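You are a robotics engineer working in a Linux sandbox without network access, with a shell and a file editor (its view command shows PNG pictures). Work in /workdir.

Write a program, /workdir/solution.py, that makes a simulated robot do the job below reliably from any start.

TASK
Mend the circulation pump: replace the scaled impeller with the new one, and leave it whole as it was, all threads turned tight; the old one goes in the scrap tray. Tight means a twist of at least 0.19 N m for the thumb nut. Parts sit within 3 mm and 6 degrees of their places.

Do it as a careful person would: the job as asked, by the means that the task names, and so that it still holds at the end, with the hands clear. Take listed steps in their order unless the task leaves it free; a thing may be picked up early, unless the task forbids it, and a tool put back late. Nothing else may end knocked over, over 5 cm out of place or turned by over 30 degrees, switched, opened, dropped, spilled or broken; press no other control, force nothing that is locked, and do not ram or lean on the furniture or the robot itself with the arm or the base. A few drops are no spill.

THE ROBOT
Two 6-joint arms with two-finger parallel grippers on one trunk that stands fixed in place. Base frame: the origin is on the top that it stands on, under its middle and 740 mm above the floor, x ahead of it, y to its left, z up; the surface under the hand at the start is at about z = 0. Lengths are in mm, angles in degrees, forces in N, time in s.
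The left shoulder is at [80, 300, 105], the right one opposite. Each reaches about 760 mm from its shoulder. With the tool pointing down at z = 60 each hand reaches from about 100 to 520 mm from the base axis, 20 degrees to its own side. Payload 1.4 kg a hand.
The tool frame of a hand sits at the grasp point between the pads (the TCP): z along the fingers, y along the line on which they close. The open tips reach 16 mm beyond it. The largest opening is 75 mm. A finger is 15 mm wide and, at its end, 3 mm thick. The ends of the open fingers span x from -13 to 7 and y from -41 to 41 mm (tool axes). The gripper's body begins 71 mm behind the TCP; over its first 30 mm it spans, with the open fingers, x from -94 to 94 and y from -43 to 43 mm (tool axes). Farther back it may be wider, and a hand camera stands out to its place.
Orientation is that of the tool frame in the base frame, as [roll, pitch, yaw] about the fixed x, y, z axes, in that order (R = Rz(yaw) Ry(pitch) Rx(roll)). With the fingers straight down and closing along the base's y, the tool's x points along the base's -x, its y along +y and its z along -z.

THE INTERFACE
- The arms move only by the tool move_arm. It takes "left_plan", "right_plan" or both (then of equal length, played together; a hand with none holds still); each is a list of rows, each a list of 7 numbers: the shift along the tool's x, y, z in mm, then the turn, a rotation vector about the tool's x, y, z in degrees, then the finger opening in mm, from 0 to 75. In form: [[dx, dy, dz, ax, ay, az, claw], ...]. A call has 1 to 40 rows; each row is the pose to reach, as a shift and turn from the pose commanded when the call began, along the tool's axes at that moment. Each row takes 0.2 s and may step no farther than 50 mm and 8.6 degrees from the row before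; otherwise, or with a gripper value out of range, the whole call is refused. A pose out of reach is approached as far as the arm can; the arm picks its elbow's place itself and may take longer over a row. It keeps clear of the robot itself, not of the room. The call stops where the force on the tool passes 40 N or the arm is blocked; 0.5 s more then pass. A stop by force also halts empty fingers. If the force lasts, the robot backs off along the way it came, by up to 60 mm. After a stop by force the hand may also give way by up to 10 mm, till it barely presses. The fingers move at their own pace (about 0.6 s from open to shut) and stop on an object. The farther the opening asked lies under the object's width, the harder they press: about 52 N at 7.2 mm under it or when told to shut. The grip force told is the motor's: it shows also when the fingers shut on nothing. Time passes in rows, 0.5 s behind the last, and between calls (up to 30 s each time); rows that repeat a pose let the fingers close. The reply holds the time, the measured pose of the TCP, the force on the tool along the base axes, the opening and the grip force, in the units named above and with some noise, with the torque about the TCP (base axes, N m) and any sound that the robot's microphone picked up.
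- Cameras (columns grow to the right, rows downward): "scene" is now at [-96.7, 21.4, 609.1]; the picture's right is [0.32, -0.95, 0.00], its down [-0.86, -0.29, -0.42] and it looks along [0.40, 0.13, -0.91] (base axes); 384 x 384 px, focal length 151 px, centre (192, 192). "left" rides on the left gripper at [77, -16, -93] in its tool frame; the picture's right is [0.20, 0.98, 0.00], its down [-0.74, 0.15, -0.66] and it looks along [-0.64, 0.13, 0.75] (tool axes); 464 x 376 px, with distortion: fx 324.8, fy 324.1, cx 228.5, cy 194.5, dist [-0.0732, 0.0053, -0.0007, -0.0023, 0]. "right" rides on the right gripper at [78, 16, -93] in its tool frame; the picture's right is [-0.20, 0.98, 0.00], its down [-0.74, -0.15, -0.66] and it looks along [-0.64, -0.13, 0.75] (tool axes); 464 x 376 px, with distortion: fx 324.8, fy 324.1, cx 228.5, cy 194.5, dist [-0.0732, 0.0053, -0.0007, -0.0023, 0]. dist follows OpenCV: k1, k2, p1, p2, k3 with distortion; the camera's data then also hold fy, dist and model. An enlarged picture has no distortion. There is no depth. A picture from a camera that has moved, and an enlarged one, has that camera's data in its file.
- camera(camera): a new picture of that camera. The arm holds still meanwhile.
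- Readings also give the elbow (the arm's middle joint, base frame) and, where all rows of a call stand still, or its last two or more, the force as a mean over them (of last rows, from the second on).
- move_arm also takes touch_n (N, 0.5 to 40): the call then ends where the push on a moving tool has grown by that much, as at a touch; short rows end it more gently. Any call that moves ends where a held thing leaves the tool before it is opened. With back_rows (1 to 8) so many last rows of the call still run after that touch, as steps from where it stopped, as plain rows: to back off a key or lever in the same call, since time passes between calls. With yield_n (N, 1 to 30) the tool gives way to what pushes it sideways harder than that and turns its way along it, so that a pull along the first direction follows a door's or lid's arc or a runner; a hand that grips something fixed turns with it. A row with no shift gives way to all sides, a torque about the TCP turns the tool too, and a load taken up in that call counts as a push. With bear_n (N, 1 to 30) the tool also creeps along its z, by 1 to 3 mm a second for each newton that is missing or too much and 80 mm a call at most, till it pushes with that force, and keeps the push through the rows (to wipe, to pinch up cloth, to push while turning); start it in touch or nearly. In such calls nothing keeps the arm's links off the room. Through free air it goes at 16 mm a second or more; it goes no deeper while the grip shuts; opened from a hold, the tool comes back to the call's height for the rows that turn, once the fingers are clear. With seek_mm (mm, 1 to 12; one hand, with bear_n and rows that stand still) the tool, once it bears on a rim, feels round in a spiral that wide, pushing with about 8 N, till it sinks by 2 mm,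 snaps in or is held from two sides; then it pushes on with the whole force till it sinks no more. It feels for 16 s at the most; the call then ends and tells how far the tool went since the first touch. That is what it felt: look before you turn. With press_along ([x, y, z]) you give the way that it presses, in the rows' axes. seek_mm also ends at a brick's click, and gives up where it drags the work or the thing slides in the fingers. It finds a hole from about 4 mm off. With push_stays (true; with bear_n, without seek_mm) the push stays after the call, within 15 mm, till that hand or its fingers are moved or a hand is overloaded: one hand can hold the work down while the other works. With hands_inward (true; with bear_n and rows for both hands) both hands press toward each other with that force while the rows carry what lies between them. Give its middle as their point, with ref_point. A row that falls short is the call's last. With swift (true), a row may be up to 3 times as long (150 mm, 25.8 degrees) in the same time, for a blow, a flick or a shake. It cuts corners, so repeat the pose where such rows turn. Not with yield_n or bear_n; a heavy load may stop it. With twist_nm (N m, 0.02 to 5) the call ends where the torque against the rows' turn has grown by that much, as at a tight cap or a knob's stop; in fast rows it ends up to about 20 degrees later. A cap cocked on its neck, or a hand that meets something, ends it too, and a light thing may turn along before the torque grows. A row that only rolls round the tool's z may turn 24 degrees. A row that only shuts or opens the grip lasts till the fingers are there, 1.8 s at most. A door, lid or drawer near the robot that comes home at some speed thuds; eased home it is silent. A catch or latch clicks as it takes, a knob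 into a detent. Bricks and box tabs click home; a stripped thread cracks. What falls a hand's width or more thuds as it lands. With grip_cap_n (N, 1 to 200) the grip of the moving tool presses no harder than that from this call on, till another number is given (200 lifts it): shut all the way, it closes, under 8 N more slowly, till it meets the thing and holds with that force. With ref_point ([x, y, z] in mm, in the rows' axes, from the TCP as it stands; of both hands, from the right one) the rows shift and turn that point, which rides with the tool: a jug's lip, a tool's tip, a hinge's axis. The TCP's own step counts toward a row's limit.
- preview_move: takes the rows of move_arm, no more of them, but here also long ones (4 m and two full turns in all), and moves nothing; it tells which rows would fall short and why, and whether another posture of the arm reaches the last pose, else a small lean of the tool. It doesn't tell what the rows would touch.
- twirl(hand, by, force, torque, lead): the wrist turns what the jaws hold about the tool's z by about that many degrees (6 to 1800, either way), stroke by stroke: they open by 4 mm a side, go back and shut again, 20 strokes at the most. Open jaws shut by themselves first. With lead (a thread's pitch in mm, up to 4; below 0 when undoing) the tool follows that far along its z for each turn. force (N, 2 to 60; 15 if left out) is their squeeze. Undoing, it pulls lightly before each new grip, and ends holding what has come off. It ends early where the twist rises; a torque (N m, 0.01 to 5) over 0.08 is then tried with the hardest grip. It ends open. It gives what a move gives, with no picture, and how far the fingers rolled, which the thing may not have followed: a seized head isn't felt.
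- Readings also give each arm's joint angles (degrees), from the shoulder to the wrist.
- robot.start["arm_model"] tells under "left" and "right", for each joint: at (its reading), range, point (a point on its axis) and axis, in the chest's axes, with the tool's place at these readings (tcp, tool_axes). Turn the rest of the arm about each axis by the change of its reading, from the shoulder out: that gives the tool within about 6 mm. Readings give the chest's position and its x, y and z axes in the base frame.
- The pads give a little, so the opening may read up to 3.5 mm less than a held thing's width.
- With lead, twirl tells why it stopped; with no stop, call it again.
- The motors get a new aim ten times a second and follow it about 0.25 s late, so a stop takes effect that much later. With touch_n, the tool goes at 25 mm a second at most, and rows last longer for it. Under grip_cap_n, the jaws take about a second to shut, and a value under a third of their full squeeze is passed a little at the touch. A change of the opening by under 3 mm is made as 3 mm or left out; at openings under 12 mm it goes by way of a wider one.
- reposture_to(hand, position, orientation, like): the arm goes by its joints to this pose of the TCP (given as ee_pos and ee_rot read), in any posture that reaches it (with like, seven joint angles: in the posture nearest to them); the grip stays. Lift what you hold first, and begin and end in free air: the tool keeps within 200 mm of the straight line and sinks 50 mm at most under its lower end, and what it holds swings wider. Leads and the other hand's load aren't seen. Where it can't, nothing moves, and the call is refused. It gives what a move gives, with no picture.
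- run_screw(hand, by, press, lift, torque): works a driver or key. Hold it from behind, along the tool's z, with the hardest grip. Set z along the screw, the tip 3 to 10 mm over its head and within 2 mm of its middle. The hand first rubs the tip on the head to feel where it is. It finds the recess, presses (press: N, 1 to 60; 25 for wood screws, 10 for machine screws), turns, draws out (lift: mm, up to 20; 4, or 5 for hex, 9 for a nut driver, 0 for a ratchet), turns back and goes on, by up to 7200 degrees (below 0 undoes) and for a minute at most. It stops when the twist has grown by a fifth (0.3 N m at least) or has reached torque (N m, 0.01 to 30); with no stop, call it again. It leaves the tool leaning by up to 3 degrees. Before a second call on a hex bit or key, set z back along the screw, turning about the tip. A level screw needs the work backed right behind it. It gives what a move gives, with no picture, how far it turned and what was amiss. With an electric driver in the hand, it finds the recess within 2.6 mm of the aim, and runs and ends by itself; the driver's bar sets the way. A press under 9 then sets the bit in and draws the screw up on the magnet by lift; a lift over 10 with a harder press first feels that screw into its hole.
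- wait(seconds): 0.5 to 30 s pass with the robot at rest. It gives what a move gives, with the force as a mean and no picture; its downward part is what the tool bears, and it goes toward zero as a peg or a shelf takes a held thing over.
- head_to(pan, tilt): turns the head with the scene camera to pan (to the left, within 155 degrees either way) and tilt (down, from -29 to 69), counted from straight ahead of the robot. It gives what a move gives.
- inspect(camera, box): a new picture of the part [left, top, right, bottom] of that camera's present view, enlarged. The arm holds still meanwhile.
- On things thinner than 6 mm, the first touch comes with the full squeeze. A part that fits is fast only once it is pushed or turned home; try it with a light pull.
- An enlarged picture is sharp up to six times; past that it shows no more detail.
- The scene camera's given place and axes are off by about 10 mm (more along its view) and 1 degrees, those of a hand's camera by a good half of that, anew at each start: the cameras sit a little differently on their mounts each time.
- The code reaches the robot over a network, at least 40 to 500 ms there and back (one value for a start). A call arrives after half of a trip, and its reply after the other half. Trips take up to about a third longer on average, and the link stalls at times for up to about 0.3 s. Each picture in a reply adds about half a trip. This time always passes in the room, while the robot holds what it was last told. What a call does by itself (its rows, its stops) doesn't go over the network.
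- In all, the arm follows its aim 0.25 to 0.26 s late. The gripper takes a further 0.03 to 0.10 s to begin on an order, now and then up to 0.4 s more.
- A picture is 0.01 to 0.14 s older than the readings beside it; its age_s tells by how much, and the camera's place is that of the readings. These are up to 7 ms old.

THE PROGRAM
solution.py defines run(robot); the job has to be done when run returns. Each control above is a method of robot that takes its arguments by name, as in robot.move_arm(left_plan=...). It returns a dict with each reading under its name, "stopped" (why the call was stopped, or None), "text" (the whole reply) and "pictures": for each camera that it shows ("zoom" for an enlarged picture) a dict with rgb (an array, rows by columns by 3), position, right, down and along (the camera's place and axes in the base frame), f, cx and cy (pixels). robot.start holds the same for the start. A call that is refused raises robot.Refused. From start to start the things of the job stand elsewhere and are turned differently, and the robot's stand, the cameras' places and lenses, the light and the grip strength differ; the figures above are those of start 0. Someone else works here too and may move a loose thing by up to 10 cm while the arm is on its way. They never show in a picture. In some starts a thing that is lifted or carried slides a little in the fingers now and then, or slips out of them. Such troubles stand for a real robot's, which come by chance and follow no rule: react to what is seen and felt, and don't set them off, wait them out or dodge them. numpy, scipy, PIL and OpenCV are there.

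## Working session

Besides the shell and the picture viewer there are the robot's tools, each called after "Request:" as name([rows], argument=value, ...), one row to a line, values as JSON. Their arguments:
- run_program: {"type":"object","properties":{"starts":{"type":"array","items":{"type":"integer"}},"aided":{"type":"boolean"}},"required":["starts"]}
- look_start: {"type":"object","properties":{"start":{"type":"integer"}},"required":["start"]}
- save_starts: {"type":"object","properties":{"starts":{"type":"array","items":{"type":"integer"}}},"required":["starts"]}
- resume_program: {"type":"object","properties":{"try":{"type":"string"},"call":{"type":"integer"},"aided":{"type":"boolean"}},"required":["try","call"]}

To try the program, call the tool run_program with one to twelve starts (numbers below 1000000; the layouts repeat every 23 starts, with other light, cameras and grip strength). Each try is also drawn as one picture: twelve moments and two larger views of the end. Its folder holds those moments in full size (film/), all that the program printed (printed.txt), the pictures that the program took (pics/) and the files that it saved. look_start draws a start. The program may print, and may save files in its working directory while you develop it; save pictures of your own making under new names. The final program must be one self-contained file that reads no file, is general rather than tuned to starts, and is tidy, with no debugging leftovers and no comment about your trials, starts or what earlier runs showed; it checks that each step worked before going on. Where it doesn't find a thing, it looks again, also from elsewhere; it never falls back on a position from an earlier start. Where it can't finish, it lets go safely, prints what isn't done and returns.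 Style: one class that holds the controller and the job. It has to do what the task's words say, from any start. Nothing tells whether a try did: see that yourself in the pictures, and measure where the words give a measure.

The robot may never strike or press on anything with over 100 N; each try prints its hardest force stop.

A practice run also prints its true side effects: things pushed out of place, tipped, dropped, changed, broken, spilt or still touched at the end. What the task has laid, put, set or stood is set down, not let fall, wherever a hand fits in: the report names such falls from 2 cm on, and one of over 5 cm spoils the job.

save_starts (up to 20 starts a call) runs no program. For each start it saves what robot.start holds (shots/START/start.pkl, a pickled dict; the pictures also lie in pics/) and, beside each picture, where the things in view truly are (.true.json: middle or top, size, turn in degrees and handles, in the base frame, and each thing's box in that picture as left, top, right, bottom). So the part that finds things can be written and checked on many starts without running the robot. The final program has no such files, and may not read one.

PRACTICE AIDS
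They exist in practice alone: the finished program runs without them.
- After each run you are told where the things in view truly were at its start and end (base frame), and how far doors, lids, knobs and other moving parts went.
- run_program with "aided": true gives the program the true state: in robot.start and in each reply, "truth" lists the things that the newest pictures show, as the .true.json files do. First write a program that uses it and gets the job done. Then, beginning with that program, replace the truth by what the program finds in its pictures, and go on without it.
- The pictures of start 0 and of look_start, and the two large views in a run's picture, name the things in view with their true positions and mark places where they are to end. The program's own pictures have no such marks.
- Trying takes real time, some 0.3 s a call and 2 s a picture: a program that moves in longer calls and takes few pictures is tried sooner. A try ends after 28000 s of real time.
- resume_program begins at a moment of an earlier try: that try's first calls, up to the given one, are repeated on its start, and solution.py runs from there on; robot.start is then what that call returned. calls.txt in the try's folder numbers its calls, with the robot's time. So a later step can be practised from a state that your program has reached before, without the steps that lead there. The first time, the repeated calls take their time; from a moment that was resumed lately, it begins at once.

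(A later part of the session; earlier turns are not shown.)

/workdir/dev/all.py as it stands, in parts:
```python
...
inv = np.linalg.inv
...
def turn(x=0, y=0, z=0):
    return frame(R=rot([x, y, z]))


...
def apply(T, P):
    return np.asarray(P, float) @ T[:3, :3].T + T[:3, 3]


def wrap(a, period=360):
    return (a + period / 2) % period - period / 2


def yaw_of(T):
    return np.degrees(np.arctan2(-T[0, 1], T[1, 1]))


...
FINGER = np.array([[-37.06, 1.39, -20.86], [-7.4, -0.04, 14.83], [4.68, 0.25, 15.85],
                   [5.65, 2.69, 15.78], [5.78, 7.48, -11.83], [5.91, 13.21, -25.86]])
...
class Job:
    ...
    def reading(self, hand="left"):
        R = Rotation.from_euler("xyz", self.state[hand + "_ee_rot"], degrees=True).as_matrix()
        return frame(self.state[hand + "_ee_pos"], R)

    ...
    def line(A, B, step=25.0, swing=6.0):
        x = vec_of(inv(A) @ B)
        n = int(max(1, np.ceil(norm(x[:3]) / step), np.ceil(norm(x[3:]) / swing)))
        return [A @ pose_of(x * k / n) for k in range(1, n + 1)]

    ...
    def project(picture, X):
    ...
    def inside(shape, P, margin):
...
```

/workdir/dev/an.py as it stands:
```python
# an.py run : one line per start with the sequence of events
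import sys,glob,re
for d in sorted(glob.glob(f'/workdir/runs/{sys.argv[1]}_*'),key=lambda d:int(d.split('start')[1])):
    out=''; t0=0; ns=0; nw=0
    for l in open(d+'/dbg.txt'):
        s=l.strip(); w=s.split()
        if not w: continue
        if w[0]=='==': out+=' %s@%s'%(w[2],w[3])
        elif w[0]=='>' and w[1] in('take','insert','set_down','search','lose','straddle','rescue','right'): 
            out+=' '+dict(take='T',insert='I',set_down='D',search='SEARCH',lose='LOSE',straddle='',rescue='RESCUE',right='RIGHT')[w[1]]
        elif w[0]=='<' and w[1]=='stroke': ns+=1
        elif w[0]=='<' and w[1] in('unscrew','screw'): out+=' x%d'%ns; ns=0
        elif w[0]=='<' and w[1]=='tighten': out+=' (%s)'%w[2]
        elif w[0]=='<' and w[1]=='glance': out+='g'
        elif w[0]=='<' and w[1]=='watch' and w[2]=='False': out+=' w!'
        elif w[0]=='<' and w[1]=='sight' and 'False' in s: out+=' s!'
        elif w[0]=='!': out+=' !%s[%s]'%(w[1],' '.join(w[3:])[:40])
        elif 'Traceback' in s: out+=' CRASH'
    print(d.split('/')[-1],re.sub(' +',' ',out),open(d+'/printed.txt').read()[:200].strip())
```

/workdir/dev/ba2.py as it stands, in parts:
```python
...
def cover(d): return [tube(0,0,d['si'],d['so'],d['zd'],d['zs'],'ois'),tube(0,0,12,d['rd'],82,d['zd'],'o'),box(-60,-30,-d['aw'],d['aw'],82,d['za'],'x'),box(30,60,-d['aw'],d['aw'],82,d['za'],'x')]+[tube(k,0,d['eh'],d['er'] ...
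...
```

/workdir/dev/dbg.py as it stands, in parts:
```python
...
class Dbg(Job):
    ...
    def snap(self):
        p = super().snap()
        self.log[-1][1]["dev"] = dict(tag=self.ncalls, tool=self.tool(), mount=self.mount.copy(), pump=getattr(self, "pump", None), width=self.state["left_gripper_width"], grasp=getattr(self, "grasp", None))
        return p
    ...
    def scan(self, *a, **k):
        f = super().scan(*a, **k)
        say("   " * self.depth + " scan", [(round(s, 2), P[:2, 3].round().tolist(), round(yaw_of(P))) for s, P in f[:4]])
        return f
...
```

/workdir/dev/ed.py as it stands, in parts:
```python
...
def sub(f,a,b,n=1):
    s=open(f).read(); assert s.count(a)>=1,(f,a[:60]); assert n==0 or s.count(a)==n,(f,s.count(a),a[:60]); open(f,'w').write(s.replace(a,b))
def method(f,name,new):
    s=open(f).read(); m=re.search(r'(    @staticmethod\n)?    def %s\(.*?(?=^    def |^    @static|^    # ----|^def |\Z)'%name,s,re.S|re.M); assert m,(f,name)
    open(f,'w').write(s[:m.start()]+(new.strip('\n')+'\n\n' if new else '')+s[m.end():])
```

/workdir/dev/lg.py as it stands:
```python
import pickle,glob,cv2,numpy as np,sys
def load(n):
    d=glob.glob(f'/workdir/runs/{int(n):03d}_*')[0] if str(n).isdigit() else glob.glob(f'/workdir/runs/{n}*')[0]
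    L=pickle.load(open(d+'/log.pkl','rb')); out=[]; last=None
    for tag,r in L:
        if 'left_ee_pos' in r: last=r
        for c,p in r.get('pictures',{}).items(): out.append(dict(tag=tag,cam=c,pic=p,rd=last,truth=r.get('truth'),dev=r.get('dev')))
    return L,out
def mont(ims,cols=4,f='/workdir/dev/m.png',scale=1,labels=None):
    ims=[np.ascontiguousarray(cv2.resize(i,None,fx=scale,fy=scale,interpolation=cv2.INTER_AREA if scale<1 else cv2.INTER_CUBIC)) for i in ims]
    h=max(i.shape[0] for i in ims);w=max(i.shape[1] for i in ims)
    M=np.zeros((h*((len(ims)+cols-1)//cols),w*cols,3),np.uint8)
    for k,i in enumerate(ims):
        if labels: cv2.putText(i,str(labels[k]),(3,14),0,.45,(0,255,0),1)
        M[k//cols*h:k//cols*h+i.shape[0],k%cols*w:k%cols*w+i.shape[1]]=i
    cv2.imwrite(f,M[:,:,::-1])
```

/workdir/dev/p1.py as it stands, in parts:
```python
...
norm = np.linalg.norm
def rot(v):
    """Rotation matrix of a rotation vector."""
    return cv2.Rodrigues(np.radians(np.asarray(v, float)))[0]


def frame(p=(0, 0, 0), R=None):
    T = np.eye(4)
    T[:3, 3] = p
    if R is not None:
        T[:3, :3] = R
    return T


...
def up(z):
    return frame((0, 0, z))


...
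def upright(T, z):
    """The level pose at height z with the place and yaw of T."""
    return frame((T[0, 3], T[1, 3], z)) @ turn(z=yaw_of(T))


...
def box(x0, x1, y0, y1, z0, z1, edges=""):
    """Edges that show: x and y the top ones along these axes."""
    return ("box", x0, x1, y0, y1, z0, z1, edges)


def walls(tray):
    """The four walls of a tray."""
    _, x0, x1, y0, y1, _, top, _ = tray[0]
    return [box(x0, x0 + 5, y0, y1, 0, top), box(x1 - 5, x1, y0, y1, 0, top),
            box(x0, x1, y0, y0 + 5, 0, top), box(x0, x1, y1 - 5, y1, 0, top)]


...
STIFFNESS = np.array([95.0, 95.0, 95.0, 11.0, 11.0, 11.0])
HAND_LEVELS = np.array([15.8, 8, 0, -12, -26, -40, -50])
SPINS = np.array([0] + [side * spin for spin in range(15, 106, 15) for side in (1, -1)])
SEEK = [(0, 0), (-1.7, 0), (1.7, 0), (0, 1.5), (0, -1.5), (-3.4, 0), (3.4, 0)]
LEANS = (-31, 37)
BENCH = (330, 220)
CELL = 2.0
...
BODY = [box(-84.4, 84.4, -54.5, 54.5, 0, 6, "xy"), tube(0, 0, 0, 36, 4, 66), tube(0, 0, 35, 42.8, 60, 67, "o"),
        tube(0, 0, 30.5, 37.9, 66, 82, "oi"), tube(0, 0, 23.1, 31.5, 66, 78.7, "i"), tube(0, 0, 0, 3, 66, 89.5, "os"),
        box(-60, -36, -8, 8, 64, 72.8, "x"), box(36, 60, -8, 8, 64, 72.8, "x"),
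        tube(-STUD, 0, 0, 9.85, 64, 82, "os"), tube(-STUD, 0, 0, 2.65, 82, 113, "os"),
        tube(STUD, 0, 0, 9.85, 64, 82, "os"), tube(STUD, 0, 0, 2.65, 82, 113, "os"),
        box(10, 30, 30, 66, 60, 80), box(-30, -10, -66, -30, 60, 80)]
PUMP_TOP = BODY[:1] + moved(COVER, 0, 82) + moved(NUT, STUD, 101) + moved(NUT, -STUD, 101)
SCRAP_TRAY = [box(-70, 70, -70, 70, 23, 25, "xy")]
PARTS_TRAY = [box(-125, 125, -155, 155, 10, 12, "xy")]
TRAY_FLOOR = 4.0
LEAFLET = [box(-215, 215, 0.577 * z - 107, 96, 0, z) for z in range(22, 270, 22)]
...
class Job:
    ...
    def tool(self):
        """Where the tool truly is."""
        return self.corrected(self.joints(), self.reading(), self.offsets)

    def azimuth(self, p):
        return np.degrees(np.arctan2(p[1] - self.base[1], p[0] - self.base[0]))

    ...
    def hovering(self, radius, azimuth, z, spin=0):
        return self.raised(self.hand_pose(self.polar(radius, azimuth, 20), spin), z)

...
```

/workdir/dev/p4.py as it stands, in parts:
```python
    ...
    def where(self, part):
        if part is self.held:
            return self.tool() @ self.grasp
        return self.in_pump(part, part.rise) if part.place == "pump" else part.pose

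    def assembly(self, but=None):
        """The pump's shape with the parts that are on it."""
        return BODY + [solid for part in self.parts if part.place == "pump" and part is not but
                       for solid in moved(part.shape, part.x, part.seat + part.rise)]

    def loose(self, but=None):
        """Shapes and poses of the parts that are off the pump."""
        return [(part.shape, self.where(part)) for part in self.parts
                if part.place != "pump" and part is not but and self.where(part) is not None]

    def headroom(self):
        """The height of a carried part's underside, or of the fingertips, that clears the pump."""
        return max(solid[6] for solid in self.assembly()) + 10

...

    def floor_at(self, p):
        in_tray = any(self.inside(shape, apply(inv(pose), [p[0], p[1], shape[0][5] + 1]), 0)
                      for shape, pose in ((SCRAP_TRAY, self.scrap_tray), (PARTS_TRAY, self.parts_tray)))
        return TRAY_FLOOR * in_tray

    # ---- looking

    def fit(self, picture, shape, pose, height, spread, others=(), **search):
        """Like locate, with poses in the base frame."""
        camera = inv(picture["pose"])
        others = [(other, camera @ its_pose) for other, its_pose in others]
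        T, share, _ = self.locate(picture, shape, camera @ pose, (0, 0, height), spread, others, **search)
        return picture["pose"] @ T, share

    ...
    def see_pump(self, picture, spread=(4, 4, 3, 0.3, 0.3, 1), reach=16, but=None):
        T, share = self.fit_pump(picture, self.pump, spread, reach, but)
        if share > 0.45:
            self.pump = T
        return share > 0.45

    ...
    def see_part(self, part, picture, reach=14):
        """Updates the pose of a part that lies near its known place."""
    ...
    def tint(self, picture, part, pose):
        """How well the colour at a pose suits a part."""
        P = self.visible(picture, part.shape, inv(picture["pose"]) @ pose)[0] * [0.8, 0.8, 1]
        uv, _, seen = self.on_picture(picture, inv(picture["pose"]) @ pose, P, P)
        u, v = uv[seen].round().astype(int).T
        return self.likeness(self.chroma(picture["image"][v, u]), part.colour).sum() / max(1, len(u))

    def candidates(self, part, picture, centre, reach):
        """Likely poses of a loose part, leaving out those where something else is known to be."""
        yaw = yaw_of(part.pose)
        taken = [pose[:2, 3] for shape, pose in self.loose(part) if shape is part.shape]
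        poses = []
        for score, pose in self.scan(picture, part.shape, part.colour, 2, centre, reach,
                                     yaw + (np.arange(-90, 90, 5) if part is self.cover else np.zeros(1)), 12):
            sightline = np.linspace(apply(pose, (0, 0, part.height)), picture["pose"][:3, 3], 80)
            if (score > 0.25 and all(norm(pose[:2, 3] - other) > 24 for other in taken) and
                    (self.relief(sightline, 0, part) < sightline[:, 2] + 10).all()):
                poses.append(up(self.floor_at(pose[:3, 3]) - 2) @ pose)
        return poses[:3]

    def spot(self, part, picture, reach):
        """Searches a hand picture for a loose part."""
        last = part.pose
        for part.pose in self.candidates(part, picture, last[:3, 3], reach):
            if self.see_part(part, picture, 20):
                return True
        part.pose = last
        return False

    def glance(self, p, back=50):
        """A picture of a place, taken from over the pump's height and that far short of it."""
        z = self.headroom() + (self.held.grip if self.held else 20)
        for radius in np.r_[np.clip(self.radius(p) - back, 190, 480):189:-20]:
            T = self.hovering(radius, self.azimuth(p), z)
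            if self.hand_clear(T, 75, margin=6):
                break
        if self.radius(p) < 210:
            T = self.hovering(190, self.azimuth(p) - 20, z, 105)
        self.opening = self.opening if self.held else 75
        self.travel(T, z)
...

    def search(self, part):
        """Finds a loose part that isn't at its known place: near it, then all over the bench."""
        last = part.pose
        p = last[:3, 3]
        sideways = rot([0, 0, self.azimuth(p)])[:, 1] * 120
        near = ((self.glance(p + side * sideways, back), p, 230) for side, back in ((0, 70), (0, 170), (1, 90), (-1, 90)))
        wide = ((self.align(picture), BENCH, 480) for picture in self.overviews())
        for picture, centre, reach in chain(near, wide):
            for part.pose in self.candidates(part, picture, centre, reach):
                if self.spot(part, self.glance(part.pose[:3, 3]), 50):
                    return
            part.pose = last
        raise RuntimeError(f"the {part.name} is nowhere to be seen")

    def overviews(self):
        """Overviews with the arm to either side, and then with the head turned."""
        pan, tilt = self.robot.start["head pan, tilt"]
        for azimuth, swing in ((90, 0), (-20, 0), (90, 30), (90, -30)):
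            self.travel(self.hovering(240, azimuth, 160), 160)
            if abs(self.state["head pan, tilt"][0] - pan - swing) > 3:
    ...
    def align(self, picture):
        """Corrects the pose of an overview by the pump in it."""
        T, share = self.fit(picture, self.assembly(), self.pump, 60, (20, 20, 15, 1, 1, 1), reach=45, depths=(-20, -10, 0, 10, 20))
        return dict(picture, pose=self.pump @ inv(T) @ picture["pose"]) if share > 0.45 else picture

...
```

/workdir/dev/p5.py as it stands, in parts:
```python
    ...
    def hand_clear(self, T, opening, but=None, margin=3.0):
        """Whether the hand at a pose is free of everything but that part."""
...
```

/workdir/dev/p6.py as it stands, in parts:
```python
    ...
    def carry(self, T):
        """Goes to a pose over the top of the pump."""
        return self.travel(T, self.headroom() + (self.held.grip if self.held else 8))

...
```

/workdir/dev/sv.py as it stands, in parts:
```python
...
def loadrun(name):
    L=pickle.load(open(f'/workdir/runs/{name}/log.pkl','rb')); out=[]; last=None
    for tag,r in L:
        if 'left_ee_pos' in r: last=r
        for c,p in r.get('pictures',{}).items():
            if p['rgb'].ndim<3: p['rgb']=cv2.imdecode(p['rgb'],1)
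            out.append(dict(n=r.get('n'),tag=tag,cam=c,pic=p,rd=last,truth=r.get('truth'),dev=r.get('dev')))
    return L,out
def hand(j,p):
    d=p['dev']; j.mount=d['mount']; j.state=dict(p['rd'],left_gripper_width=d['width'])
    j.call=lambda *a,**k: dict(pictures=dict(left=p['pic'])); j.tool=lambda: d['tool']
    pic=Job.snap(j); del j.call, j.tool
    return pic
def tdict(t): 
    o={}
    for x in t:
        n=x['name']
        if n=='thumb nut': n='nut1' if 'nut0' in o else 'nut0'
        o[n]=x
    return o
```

```bash
cd /workdir/dev; python an.py 019 | grep -E 'start(3|5|4|16) ' | cut -c1-500; tail -30 ../runs/019_start3/dbg.txt | grep -v ' fit ' | cut -c1-190;  tail -40 ../runs/019_start5/dbg.txt | grep -v ' fit '| cut -c1-190 | tail -14; grep -B12 -A3 '> lose' ../runs/022_start55/dbg.txt | grep -v ' fit ' | cut -c1-190
```

```text
019_start3  s0@0gg s1@27 !83[stopped in row 7 (left hand): the held t] x11 x5 T D s2@148 x12 T D s3@241 T D s4@273 T D s5@304 Tg Dg s6@347 T I s7@406 T I s8@449 T I s9@505 T I !548[None ['heard thud']] SEARCHggggggggggggggggg T Stopped: the thumb nut is out of the hand's reach. Not done: tightening a thumb nut, tightening a thumb nut, checking the scrap tray.
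019_start4  s0@0gg s1@27 x11 T D s2@115 x11 T D s3@200 T D w! s4@232 T D s5@261 Tg Dg s6@303 T I s7@353 T I !370[stopped in row 6 (left hand): the held t] LOSE SEARCHgg w! T I s8@418 T I s9@468 T I !557[stopped in row 11 (left hand): the torqu] (True) x10 s10@571 T I !656[stopped in row 11 (left hand): the torqu] (True) x10 s11@670g 
019_start5  s0@0gg s1@29 x11 T D s2@117 x11 T D s3@200 T D s4@231 T D s5@259 Tg Dg s6@302 T I s7@350 T I s8@402 T I w! I I I s9@629 T I !716[stopped in row 11 (left hand): the torqu] (True) x10 s10@730 T T T T s! SEARCHgggg T Stopped: the thumb nut is out of the hand's reach. Not done: tightening a thumb nut, checking the scrap tray.
019_start16  s0@0gg s1@52 x11 T D s2@135 x11 T D s3@222 T D s4@254 T D s5@282 Tg Dg s6@326 T I s7@400 T I s8@437 T !452[stopped in row 4 (left hand): the held t] LOSE SEARCHgg w! T I s9@512 T I !595[stopped in row 11 (left hand): the torqu] (True) x10 s10@609 T I !697[stopped in row 11 (left hand): the torqu] (True) x10 s11@711g 
          scan [(0.72, [340.0, 460.0], 169), (0.4, [330.0, 456.0], 169), (0.37, [346.0, 466.0], 169), (0.35, [338.0, 452.0], 169)]
         < glance   r259 az30 z161.1 s-0 t0 w75.0 F[-3.5, -2.8, -3.0] 
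          scan [(0.8, [342.0, 462.0], 169), (0.36, [336.0, 456.0], 169), (0.33, [334.0, 464.0], 169), (0.33, [340.0, 470.0], 169)]
         < glance   r308 az20 z161.1 s0 t3 w75.0 F[-1.2, -1.0, -0.8] 
          scan [(0.38, [348.0, 466.0], 169), (0.31, [350.0, 458.0], 169), (0.27, [402.0, 426.0], 169), (0.23, [412.0, 424.0], 169)]
         < glance 90  r199 az-33 z160.3 s0 t0 w75.0 F[1.8, -0.3, 0.8] 
          scan [(0.21, [488.0, 328.0], 169), (0.17, [480.0, 332.0], 169), (0.16, [458.0, 356.0], 169), (0.16, [440.0, 366.0], 169)]
          scan [(0.72, [336.0, 460.0], 169), (0.7, [190.0, 268.0], 169), (0.49, [330.0, 452.0], 169), (0.47, [182.0, 264.0], 169)]
         < glance   r192 az-13 z158.8 s0 t0 w75.0 F[1.0, -0.7, 0.7] 
          scan [(0.09, [240.0, 272.0], 169), (0.09, [240.0, 308.0], 169), (0.09, [216.0, 298.0], 169), (0.08, [234.0, 316.0], 169)]
         < glance   r256 az29 z160.4 s0 t0 w75.0 F[-2.2, -0.5, -1.4] 
          scan [(0.77, [340.0, 462.0], 169), (0.37, [336.0, 470.0], 169), (0.34, [338.0, 454.0], 169), (0.33, [346.0, 468.0], 169)]
         < glance   r191 az-16 z159.8 s0 t0 w75.0 F[-0.5, -0.5, -0.9] 
          scan [(0.09, [226.0, 314.0], 169), (0.08, [208.0, 272.0], 169), (0.08, [210.0, 292.0], 169), (0.08, [230.0, 288.0], 169)]
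          scan [(0.71, [190.0, 270.0], 169), (0.67, [338.0, 462.0], 169), (0.53, [332.0, 456.0], 169), (0.48, [408.0, -84.0], 169)]
         < glance   r192 az-13 z160.9 s0 t0 w75.0 F[0.6, -0.5, 0.9] 
          scan [(0.09, [238.0, 268.0], 169), (0.09, [240.0, 308.0], 169), (0.09, [234.0, 316.0], 169), (0.09, [238.0, 278.0], 169)]
         < glance   r261 az30 z160.3 s0 t0 w75.0 F[-1.8, -1.3, -1.4] 
          scan [(0.74, [340.0, 464.0], 169), (0.36, [336.0, 456.0], 169), (0.3, [348.0, 460.0], 169), (0.29, [338.0, 472.0], 169)]
         < glance   r465 az-48 z162.8 s0 t21 w75.0 F[-2.8, 3.5, -3.9] 
          scan [(0.69, [402.0, -100.0], 169), (0.3, [404.0, -108.0], 169), (0.27, [394.0, -98.0], 169), (0.2, [410.0, -102.0], 169)]
      < search   r465 az-48 z162.8 s0 t21 w75.0 F[-2.8, 3.5, -3.9] | true [196.0, 274.0, 8.0] tilt 0 yaw 76.0 err [ 206.2 -374.8    3. ]
   < gauge thumb nut/pump  r465 az-48 z162.8 s0 t21 w75.0 F[-2.8, 3.5, -3.9] | true [196.0, 274.0, 8.0] tilt 0 yaw 76.0 err [ 206.2 -374.8    3. ]
< insert   r465 az-48 z162.8 s0 t21 w75.0 F[-2.8, 3.5, -3.9] | true [196.0, 274.0, 8.0] tilt 0 yaw 76.0 err [ 206.2 -374.8    3. ]
> take thumb nut/bench pump call 600 t 726.4
       scan [(0.39, [214.0, 449.0], 90), (0.23, [222.0, 451.0], 90), (0.22, [206.0, 453.0], 90), (0.17, [208.0, 443.0], 90)]
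   < sight thumb nut/bench False r209 az42 z9.9 s-60 t0 w39.6 F[-0.9, -1.0, -0.7] | true [219.0, 441.0, 13.0] tilt 90 yaw 163.0 err [-3.2  0.4 -4.2]
   > search thumb nut/bench call 755 t 1055.6
      < glance 70  r190 az42 z158.0 s-1 t3 w74.4 F[-0.8, -0.2, -0.9] 
       scan [(0.62, [222.0, 449.0], 90), (0.46, [214.0, 445.0], 90), (0.3, [212.0, 453.0], 90), (0.28, [388.0, 429.0], 90)]
      < glance   r190 az43 z158.1 s-0 t3 w74.4 F[0.8, 0.5, -0.6] 
       scan [(0.61, [222.0, 449.0], 90), (0.45, [214.0, 445.0], 90), (0.33, [214.0, 455.0], 90), (0.18, [224.0, 457.0], 90)]
      < glance   r190 az43 z158.3 s-0 t3 w74.4 F[0.0, -0.3, -0.6] 
       scan [(0.63, [222.0, 449.0], 90), (0.49, [214.0, 447.0], 90), (0.31, [212.0, 455.0], 90), (0.25, [220.0, 441.0], 90)]
      < glance   r189 az45 z158.4 s-0 t3 w74.4 F[0.1, 0.4, -0.4] 
       scan [(0.62, [220.0, 449.0], 90), (0.45, [212.0, 447.0], 90), (0.37, [214.0, 455.0], 90), (0.25, [228.0, 451.0], 90)]
   < search   r189 az45 z158.4 s-0 t3 w74.4 F[0.1, 0.4, -0.4] | true [219.0, 441.0, 13.0] tilt 90 yaw 163.0 err [  3.   13.5 -10.5]
< take   r189 az45 z158.4 s-0 t3 w74.4 F[0.1, 0.4, -0.4] | true [219.0, 441.0, 13.0] tilt 90 yaw 163.0 err [  3.   13.5 -10.5]
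> take thumb nut/bench pump call 763 t 1065.5
< unscrew   r322 az-51 z148.9 s40 t0 w39.6 F[-1.7, 2.5, -0.4] | true [261.0, 47.0, 115.0] tilt 0 yaw 172.0 err [ 0.7 -0.3  0.3] rise 6.0
> take thumb nut/pump bench call 192 t 335.5
   < sight thumb nut/pump True r325 az-52 z145.2 s0 t6 w39.6 F[1.1, -0.6, 0.8] | true [261.0, 47.0, 115.0] tilt 0 yaw 172.0 err [ 0.6 -1.3  0.9] rise 6.0
   < sight thumb nut/pump True r324 az-52 z116.6 s0 t6 w39.6 F[2.7, -1.4, 0.9] | true [261.0, 47.0, 115.0] tilt 0 yaw 172.0 err [ 0.9 -0.8  1. ] rise 6.0
   < slide_to 8.0 1 -1.70 r324 az-52 z128.2 s-0 t6 w24.6 F[-1.2, 1.9, -1.0] | true [261.0, 48.0, 123.0] tilt 0 yaw 173.0 err [ 0.5 -1.6  0.7]
   < watch  True r325 az-52 z149.5 s-0 t6 w24.6 F[-1.2, 1.5, -1.7] | true [262.0, 47.0, 144.0] tilt 0 yaw 173.0 err [-0.3 -0.8  1.3]
< take   r325 az-52 z149.5 s-0 t6 w24.6 F[-1.2, 1.5, -1.7] | true [262.0, 47.0, 144.0] tilt 0 yaw 173.0 err [-0.3 -0.8  1.3]
> set_down thumb nut/hand bench call 209 t 353.7
   ! 211 356.6 stopped in row 6 (left hand): the held thing left the tool; the commanded pose is now the measured one ['heard thud']
      > lose  call 212 t 356.6
         < let_go bench  r411 az-66 z153.6 s-0 t12 w39.7 F[2.1, -6.6, 1.1] | true [161.0, -45.0, 8.0] tilt 0 yaw 90.0 err [ 68.1 -30.1 112.8]
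         > search thumb nut/bench call 215 t 360.7
            < glance 70  r342 az-66 z159.2 s-0 t6 w74.7 F[2.4, -3.1, 2.7] 
```

```bash
cd /workdir/dev; ls ../runs/022_start62 ../runs/022_start62/film | head -40; export OMP_NUM_THREADS=1; python - <<'E'
from sv import *
L,P=loadrun('022_start62')
o=[p for p in P if p['cam']=='overview']
print([p['pic']['rgb'].shape for p in o])
im=o[1]['pic']['rgb']
cv2.imwrite('m.png',im[...,::-1])
E
```

```text
../runs/022_start62:
calls.txt
dbg.txt
film
film.png
fits.pkl
log.pkl
marks.pkl
pics
printed.txt
solution.py

../runs/022_start62/film:
00_0s.png
01_4s.png
02_23s.png
03_24s.png
04_40s.png
05_52s.png
06_60s.png
07_65s.png
08_76s.png
09_81s.png
10_95s.png
11_95s.png
[(1152, 1536, 3), (1152, 1536, 3), (1536, 1536, 3), (768, 1536, 3)]
```

View /workdir/dev/m.png

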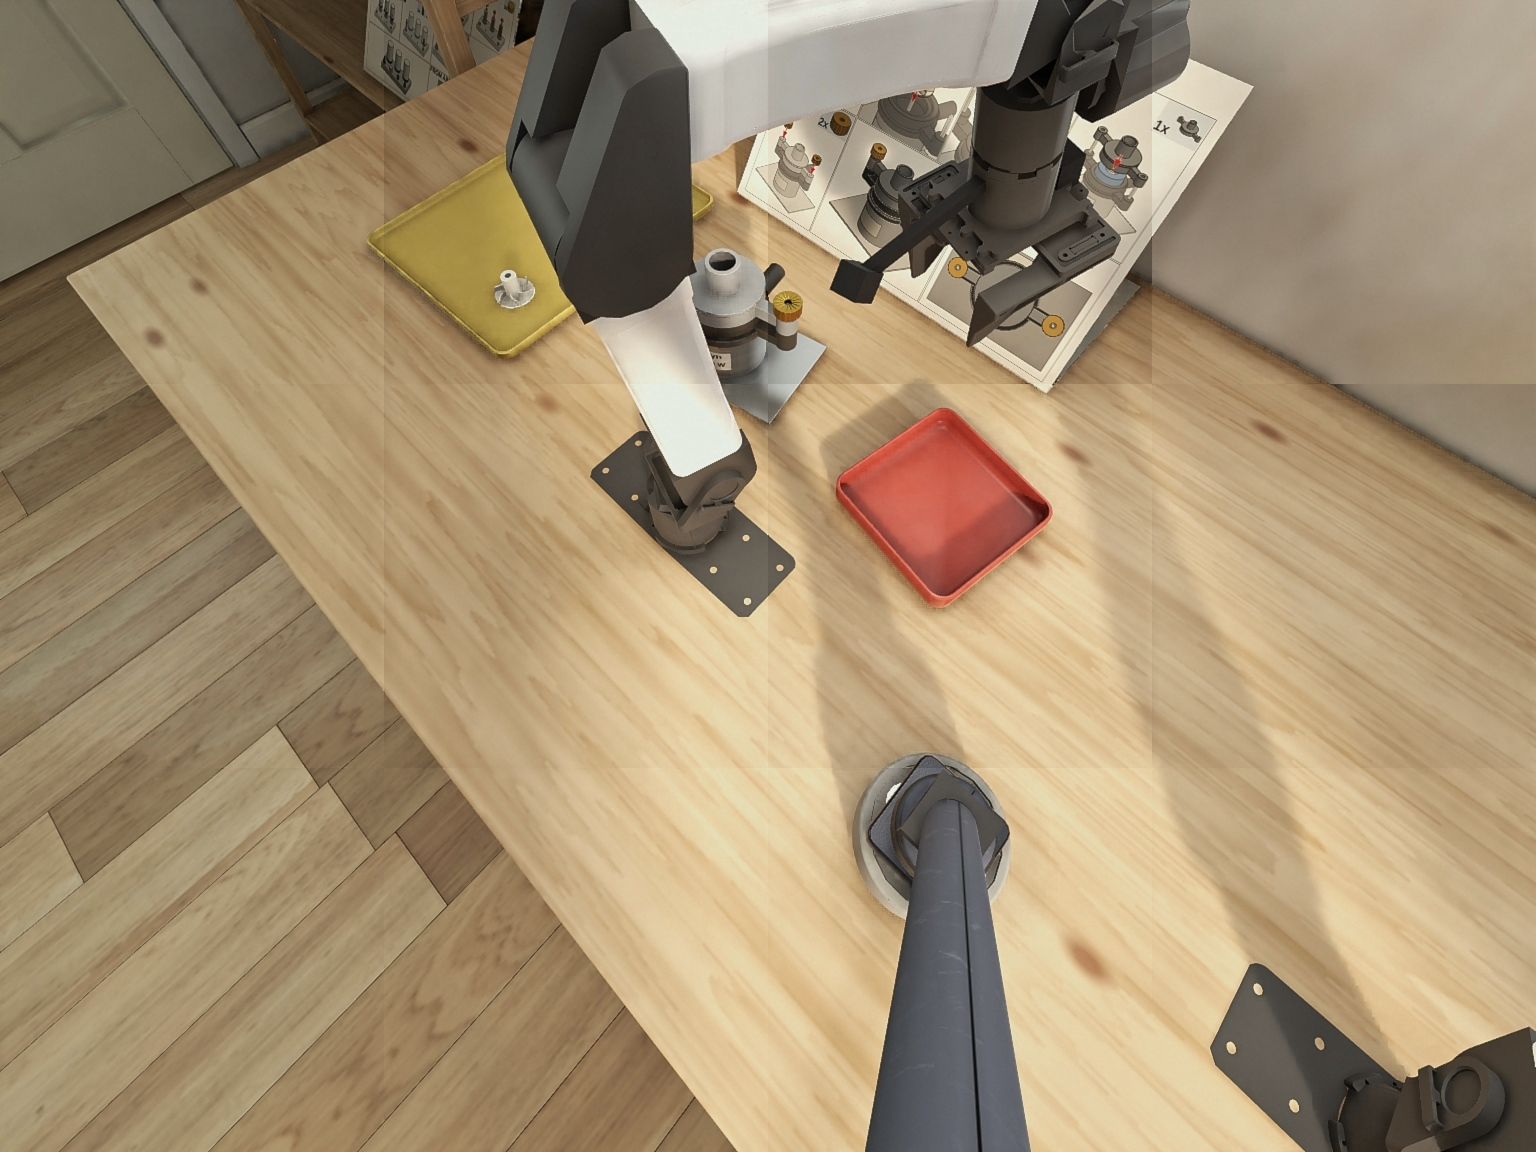

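```bash
cd /workdir/dev; export OMP_NUM_THREADS=1; python - <<'E'
from sv import *
ims=[]
for name,k in (('022_start62',1),('022_start65',1),('022_start55',1),('022_start62',3)):
    L,P=loadrun(name)
    o=[p for p in P if p['cam']=='overview']
    if len(o)<=k: continue
    p=o[k]; pic=p['pic']
    class R: start=L[0][1]
    j=Job(R); j.state=p['rd']; T=j.reading()
    im=pic['rgb'].copy(); im=np.uint8(255*(im/255.)**.55)
    uv=lambda Q: j.project(pic,apply(inv(pic['pose'])@T,Q))
    c=uv([(-10,0,-60)])[0]; S=2.2
    M=np.array([[S,0,380-S*c[0]],[0,S,380-S*c[1]]]); im=cv2.warpAffine(im,M,(760,760))
    def ln(a,b,col):
        q=uv([a,b])*S+M[:,2]; cv2.line(im,tuple(q[0].astype(int)),tuple(q[1].astype(int)),col,1)
    def bx(x0,x1,y0,y1,z0,z1,col):
        for z in (z0,z1):
            for y in (y0,y1): ln((x0,y,z),(x1,y,z),col)
            for x in (x0,x1): ln((x,y0,z),(x,y1,z),col)
        for x in (x0,x1):
            for y in (y0,y1): ln((x,y,z0),(x,y,z1),col)
    bx(-94,6,-43,43,-71,-90,(255,0,0)); bx(60,94,-33,1,-76,-110,(0,255,0))
    for s in (-1,1):
        F=(FINGER+[0,37.5,0])*[1,s,1]
        for a,b in zip(F,F[1:]): ln(a,b,(0,255,255))
    ims.append(im)
cv2.imwrite('m.png',np.hstack(ims[:2])[...,::-1])
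E
```

```text
(no output)
```

View /workdir/dev/m.png

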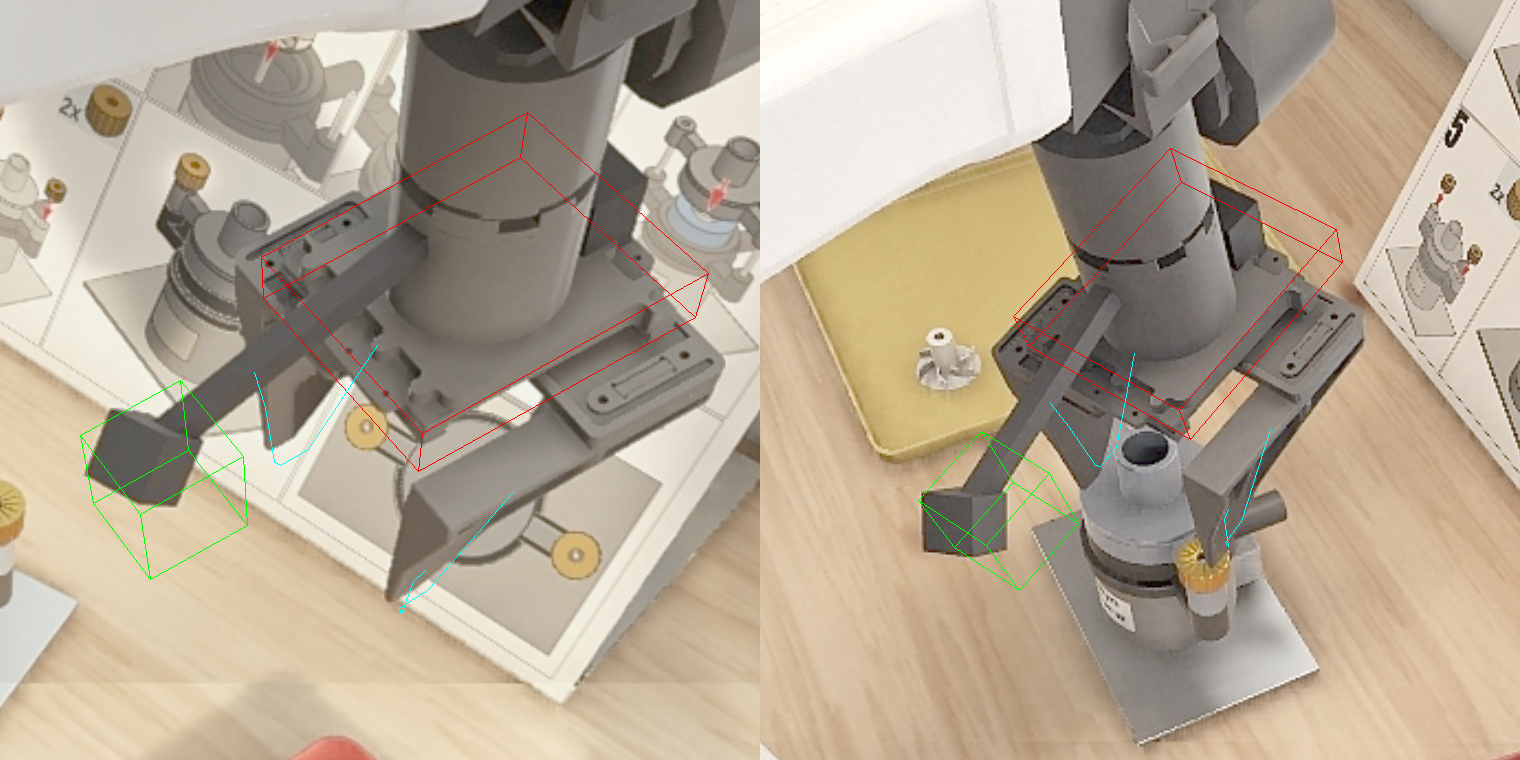

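```bash
cd /workdir/dev; export OMP_NUM_THREADS=1; python - <<'E'
from sv import *
ims=[]
for name,ks in (('022_start65',(3,6)),('022_start64',(3,6)),('022_start59',(3,6))):
    L,P=loadrun(name)
    hs=[p for p in P if p['cam']=='left' and p['dev'] and p['dev'].get('pump') is not None]
    class R: start=L[0][1]
    j=Job(R); tr=tdict(P[0]['truth'])['pump cover']
    for k in ks:
        p=hs[k]; pic=hand(j,p); j.pump=p['dev']['pump']; j.see_pump(pic,(8,8,6,2,2,2),35)
        T=j.pump
        if abs(wrap(yaw_of(T)-tr['yaw']))>90: T=T@turn(z=180)
        im=pic['rgb'].copy()
        uv=lambda Q: j.project(pic,apply(inv(pic['pose'])@T,Q))
        def ln(a,b,col):
            q=uv([a,b]); cv2.line(im,tuple(q[0].round().astype(int)),tuple(q[1].round().astype(int)),col,1)
        def bx(x0,x1,y0,y1,z0,z1,col):
            for z in (z0,z1):
                for y in (y0,y1): ln((x0,y,z),(x1,y,z),col)
                for x in (x0,x1): ln((x,y0,z),(x,y1,z),col)
            for x in (x0,x1):
                for y in (y0,y1): ln((x,y,z0),(x,y,z1),col)
        bx(10,30,40,66,60,80,(255,0,0)); bx(-20,20,36,50,18,48,(0,255,0))
        ims.append(im)
cv2.imwrite('m.png',np.vstack([np.hstack(ims[0::2]),np.hstack(ims[1::2])])[...,::-1])
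E
```

```text
(no output)
```

View /workdir/dev/m.png

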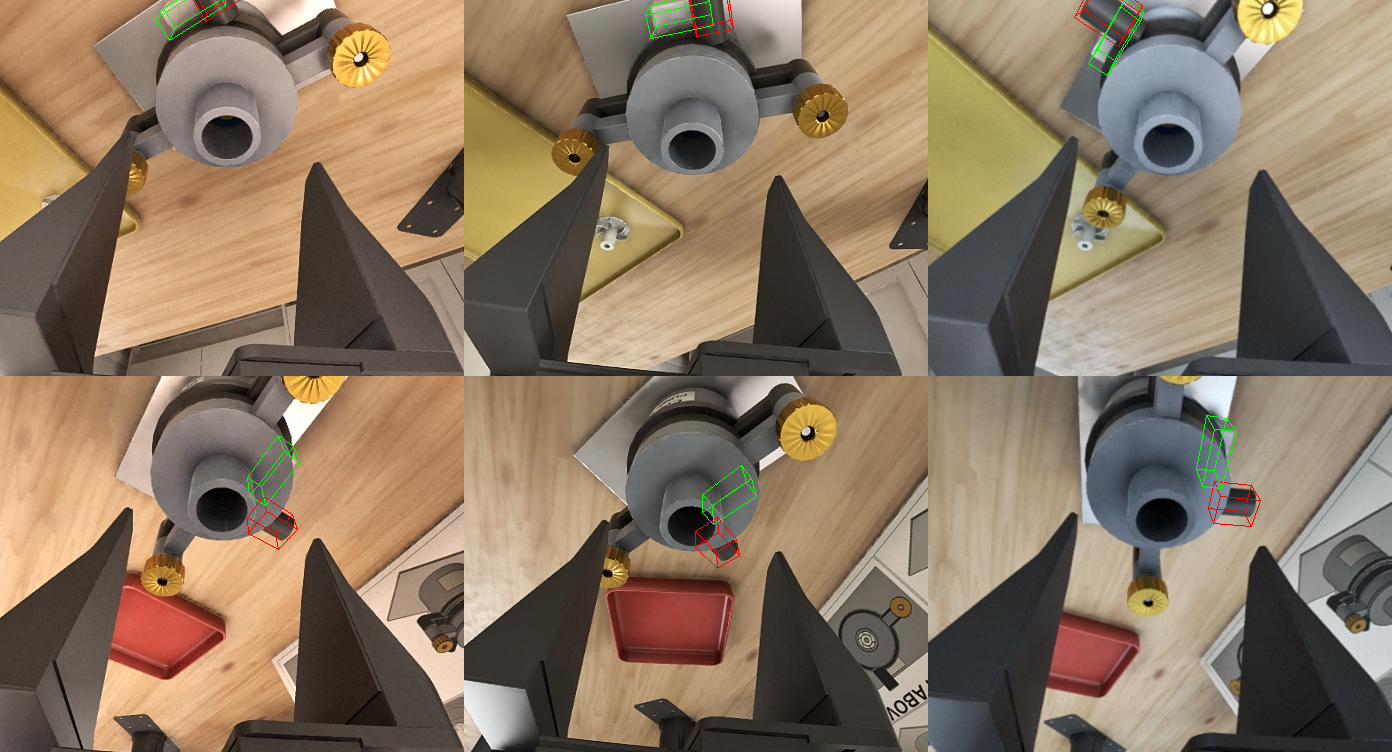

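```bash
cd /workdir/dev; mkdir -p v4; cp p[1-7].py dbg.py v4/; export OMP_NUM_THREADS=1; python - <<'E'
from ed import *
sub('p1.py','box(10, 30, 30, 66, 60, 80), box(-30, -10, -66, -30, 60, 80)]','box(10, 30, 30, 66, 60, 80), box(-20, 20, 30, 50, 16, 48)]\nPIPE_END = np.array([20.0, 58.0, 78.0])')
sub('p1.py','HAND_LEVELS = np.array([15.8, 8, 0, -12, -26, -40, -50])\n','''HAND_LEVELS = np.array([15.8, 8, 0, -12, -26, -40, -50, -71])
HAND_BODY = np.array([*product(np.linspace(-94, 8, 8), np.linspace(-43, 43, 7), [-71]),
                      *product((66, 82, 98), (-33, -16, 1), [-81]), (30, -8, -105), (50, -12, -98)])
''')
sub('p1.py','LEANS = (-31, 37)\n','''LEANS = (-31, 42)
TILTS = (0, 6, 12, 18, 24, 30, 36, 42, -8, -16, -24, -31)
ATTITUDES = [(0, 0), (180, 0), *product((20, 43, 90, 123), range(0, 360, 30))]
''')
method('p4.py','relief','''
    def things(self, but=None):
        """Shapes and poses of all that is known to stand on the bench."""
        things = [(BODY, self.pump), (walls(SCRAP_TRAY), self.scrap_tray), (walls(PARTS_TRAY), self.parts_tray), (LEAFLET, self.leaflet)]
        things += [(part.shape, self.where(part)) for part in self.parts if part is not self.held and part is not but]
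        return [(shape, pose) for shape, pose in things if pose is not None]

    def relief(self, P, margin, but=None):
        """The height of the tallest thing within a margin of each point. The pump's flat plate counts without a margin."""
        top = np.zeros(len(P))
        for shape, pose in self.things(but):
            if norm(P[:, :2] - pose[:2, 3], axis=1).min() < 280:
                local = apply(inv(upright(pose, 0)), P)
                for solid in shape:
                    local[:, 2] = (solid[5] + solid[6]) / 2
                    hit = self.inside([solid], local, -margin)
                    top[hit] = np.maximum(top[hit], solid[6] + pose[2, 3])
        return top

    def screened(self, p, eye, but=None):
        """Whether something stands between a point and a camera."""
        line = np.linspace(p, eye, 150)
        return any(self.inside(shape, apply(inv(pose), line), -2).any() for shape, pose in self.things(but))

    def eye(self, T):
        """The hand camera's place for a pose of the tool."""
        return (T @ inv(self.mount))[:3, 3]
'''.replace(" The pump's flat plate counts without a margin.",""))
method('p4.py','floor_at','''
    def floor_at(self, p):
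        """The height of the bench, of a tray's floor or of the pump's plate."""
        floors = ((SCRAP_TRAY[0], self.scrap_tray, TRAY_FLOOR), (PARTS_TRAY[0], self.parts_tray, TRAY_FLOOR), (BODY[0], self.pump, 6))
        return max(z * self.inside([solid], np.r_[apply(inv(pose), p)[:2], solid[5] + 1], 0) for solid, pose, z in floors)
''')
method('p4.py','candidates','''
    def candidates(self, part, picture, centre, reach):
        """Likely poses of a loose part, on the bench or on top of the pump, leaving out places that are hidden or taken."""
        yaws = yaw_of(part.pose) + (np.arange(-90, 90, 5) if part is self.cover else np.zeros(1))
        taken = [pose[:2, 3] for shape, pose in self.loose(part) if shape is part.shape]
        found = [(score, up(self.floor_at(pose[:3, 3]) - 2) @ pose)
                 for score, pose in self.scan(picture, part.shape, part.colour, 2, centre, reach, yaws, 12)]
        if norm(centre[:2] - self.pump[:2, 3]) < reach + 40:
            on_top = self.scan(picture, part.shape, part.colour, self.assembly_top(), self.pump[:3, 3], 50, yaws, 2)
            found += [(0.9 * score, pose) for score, pose in on_top]
        return [pose for score, pose in sorted(found, key=lambda pair: -pair[0])
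                if score > 0.22 and all(norm(pose[:2, 3] - other) > 24 for other in taken) and
                not self.screened(apply(pose, (0, 0, part.height + 3)), picture["pose"][:3, 3], part)][:3]

    def identify(self, part, picture):
        """Updates the pose of a part that lies near its known place, upright or not."""
        middle, yaw = apply(part.pose, (0, 0, part.height / 2)), yaw_of(part.pose)
        others = self.loose(part) + [(self.assembly(), self.pump)]
        fits = []
        for slope, heading in ATTITUDES:
            if slope <= part.tips:
                pose = frame(middle) @ turn(z=heading) @ turn(y=slope) @ turn(z=yaw - heading) @ up(-part.height / 2)
                sway = 5 if slope % 180 else 0.8
                T, share = self.fit(picture, part.shape, pose, part.height / 2, (9, 9, 9, sway, sway, 3), others, reach=20,
                                    depths=(-8, 0, 8), yaws=(-4, 0, 4) if part is self.cover else (0,), keep=1)
                fits.append((share - 0.08 * (slope > 0), T))
        share, T = max(fits, key=lambda fit: fit[0])
        if share < 0.55 or self.tint(picture, part, T) < 0.15:
            return False
        part.pose = T
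        return True
'''.replace("self.assembly_top()","101 if self.cover.place == \"pump\" else 86"))
sub('p4.py','            if self.see_part(part, picture, 20):\n                return True','            if self.identify(part, picture):\n                return True')
method('p4.py','glance','''
    def viewpoint(self, p, back, spin):
        """A pose of the hand over the pump's height that looks at a place with that spin, from that far short of it."""
        q = p - back * rot([0, 0, self.azimuth(p) + spin])[:, 0]
        spin = np.clip(spin + wrap(self.azimuth(p) - self.azimuth(q)), -105, 105)
        for radius in np.r_[np.clip(self.radius(q), 190, 480):189:-20]:
            T = self.hovering(radius, self.azimuth(q), self.headroom() + (self.held.grip if self.held else 20), spin)
            if self.hand_clear(T, 75, margin=6):
                break
        return T

    def glance(self, p, back=50, part=None):
        """A picture of a place; if a part is looked for there, from a side on which nothing hides it."""
        ways = [(65, 105), (65, -105)] if self.radius(p) < 210 else [(back, spin) for spin in (0, 55, -55, 105, -105)]
        views = [self.viewpoint(p, *way) for way in (ways if part else ways[:1])]
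        T = next((T for T in views if not self.screened(p + (0, 0, 12), self.eye(T), part)), views[0])
        self.opening = self.opening if self.held else 75
        self.carry(T)
        return self.snap()
''')
method('p4.py','search','''
    def search(self, part):
        """Finds a loose part that isn't at its known place: near it, round the pump, then all over the bench."""
        last = part.pose
        p = last[:3, 3] * [1, 1, 0]
        sideways = rot([0, 0, self.azimuth(p)])[:, 1] * 120
        round_pump = sorted(apply(self.pump, [(70, 0, 6), (-70, 0, 6), (0, 75, 6), (0, -75, 6)]), key=lambda q: norm(q - p))
        places = [(p, 70), (p, 170), *((q, 50) for q in round_pump), (p + sideways, 90), (p - sideways, 90)]
        near = ((self.glance(q, back, part), q, 230) for q, back in places)
        wide = ((self.align(picture), np.array(BENCH), 480) for picture in self.overviews())
        for picture, centre, reach in chain(near, wide):
            for part.pose in self.candidates(part, picture, centre, reach):
                view = self.glance(apply(part.pose, (0, 0, part.height / 2)), 50, part)
                self.see_pump(view, (8, 8, 6, 1, 1, 1), 25)
                if self.spot(part, view, 50):
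                    return
            part.pose = last
        raise RuntimeError(f"the {part.name} is nowhere to be seen")
''')
E
grep -n "def carry" -A4 p6.py
```

```text
7:    def carry(self, T):
8-        """Goes to a pose over the top of the pump."""
9-        return self.travel(T, self.headroom() + (self.held.grip if self.held else 8))
10-
11-    def slide_to(self, T, force, way=-1, home=False):
```

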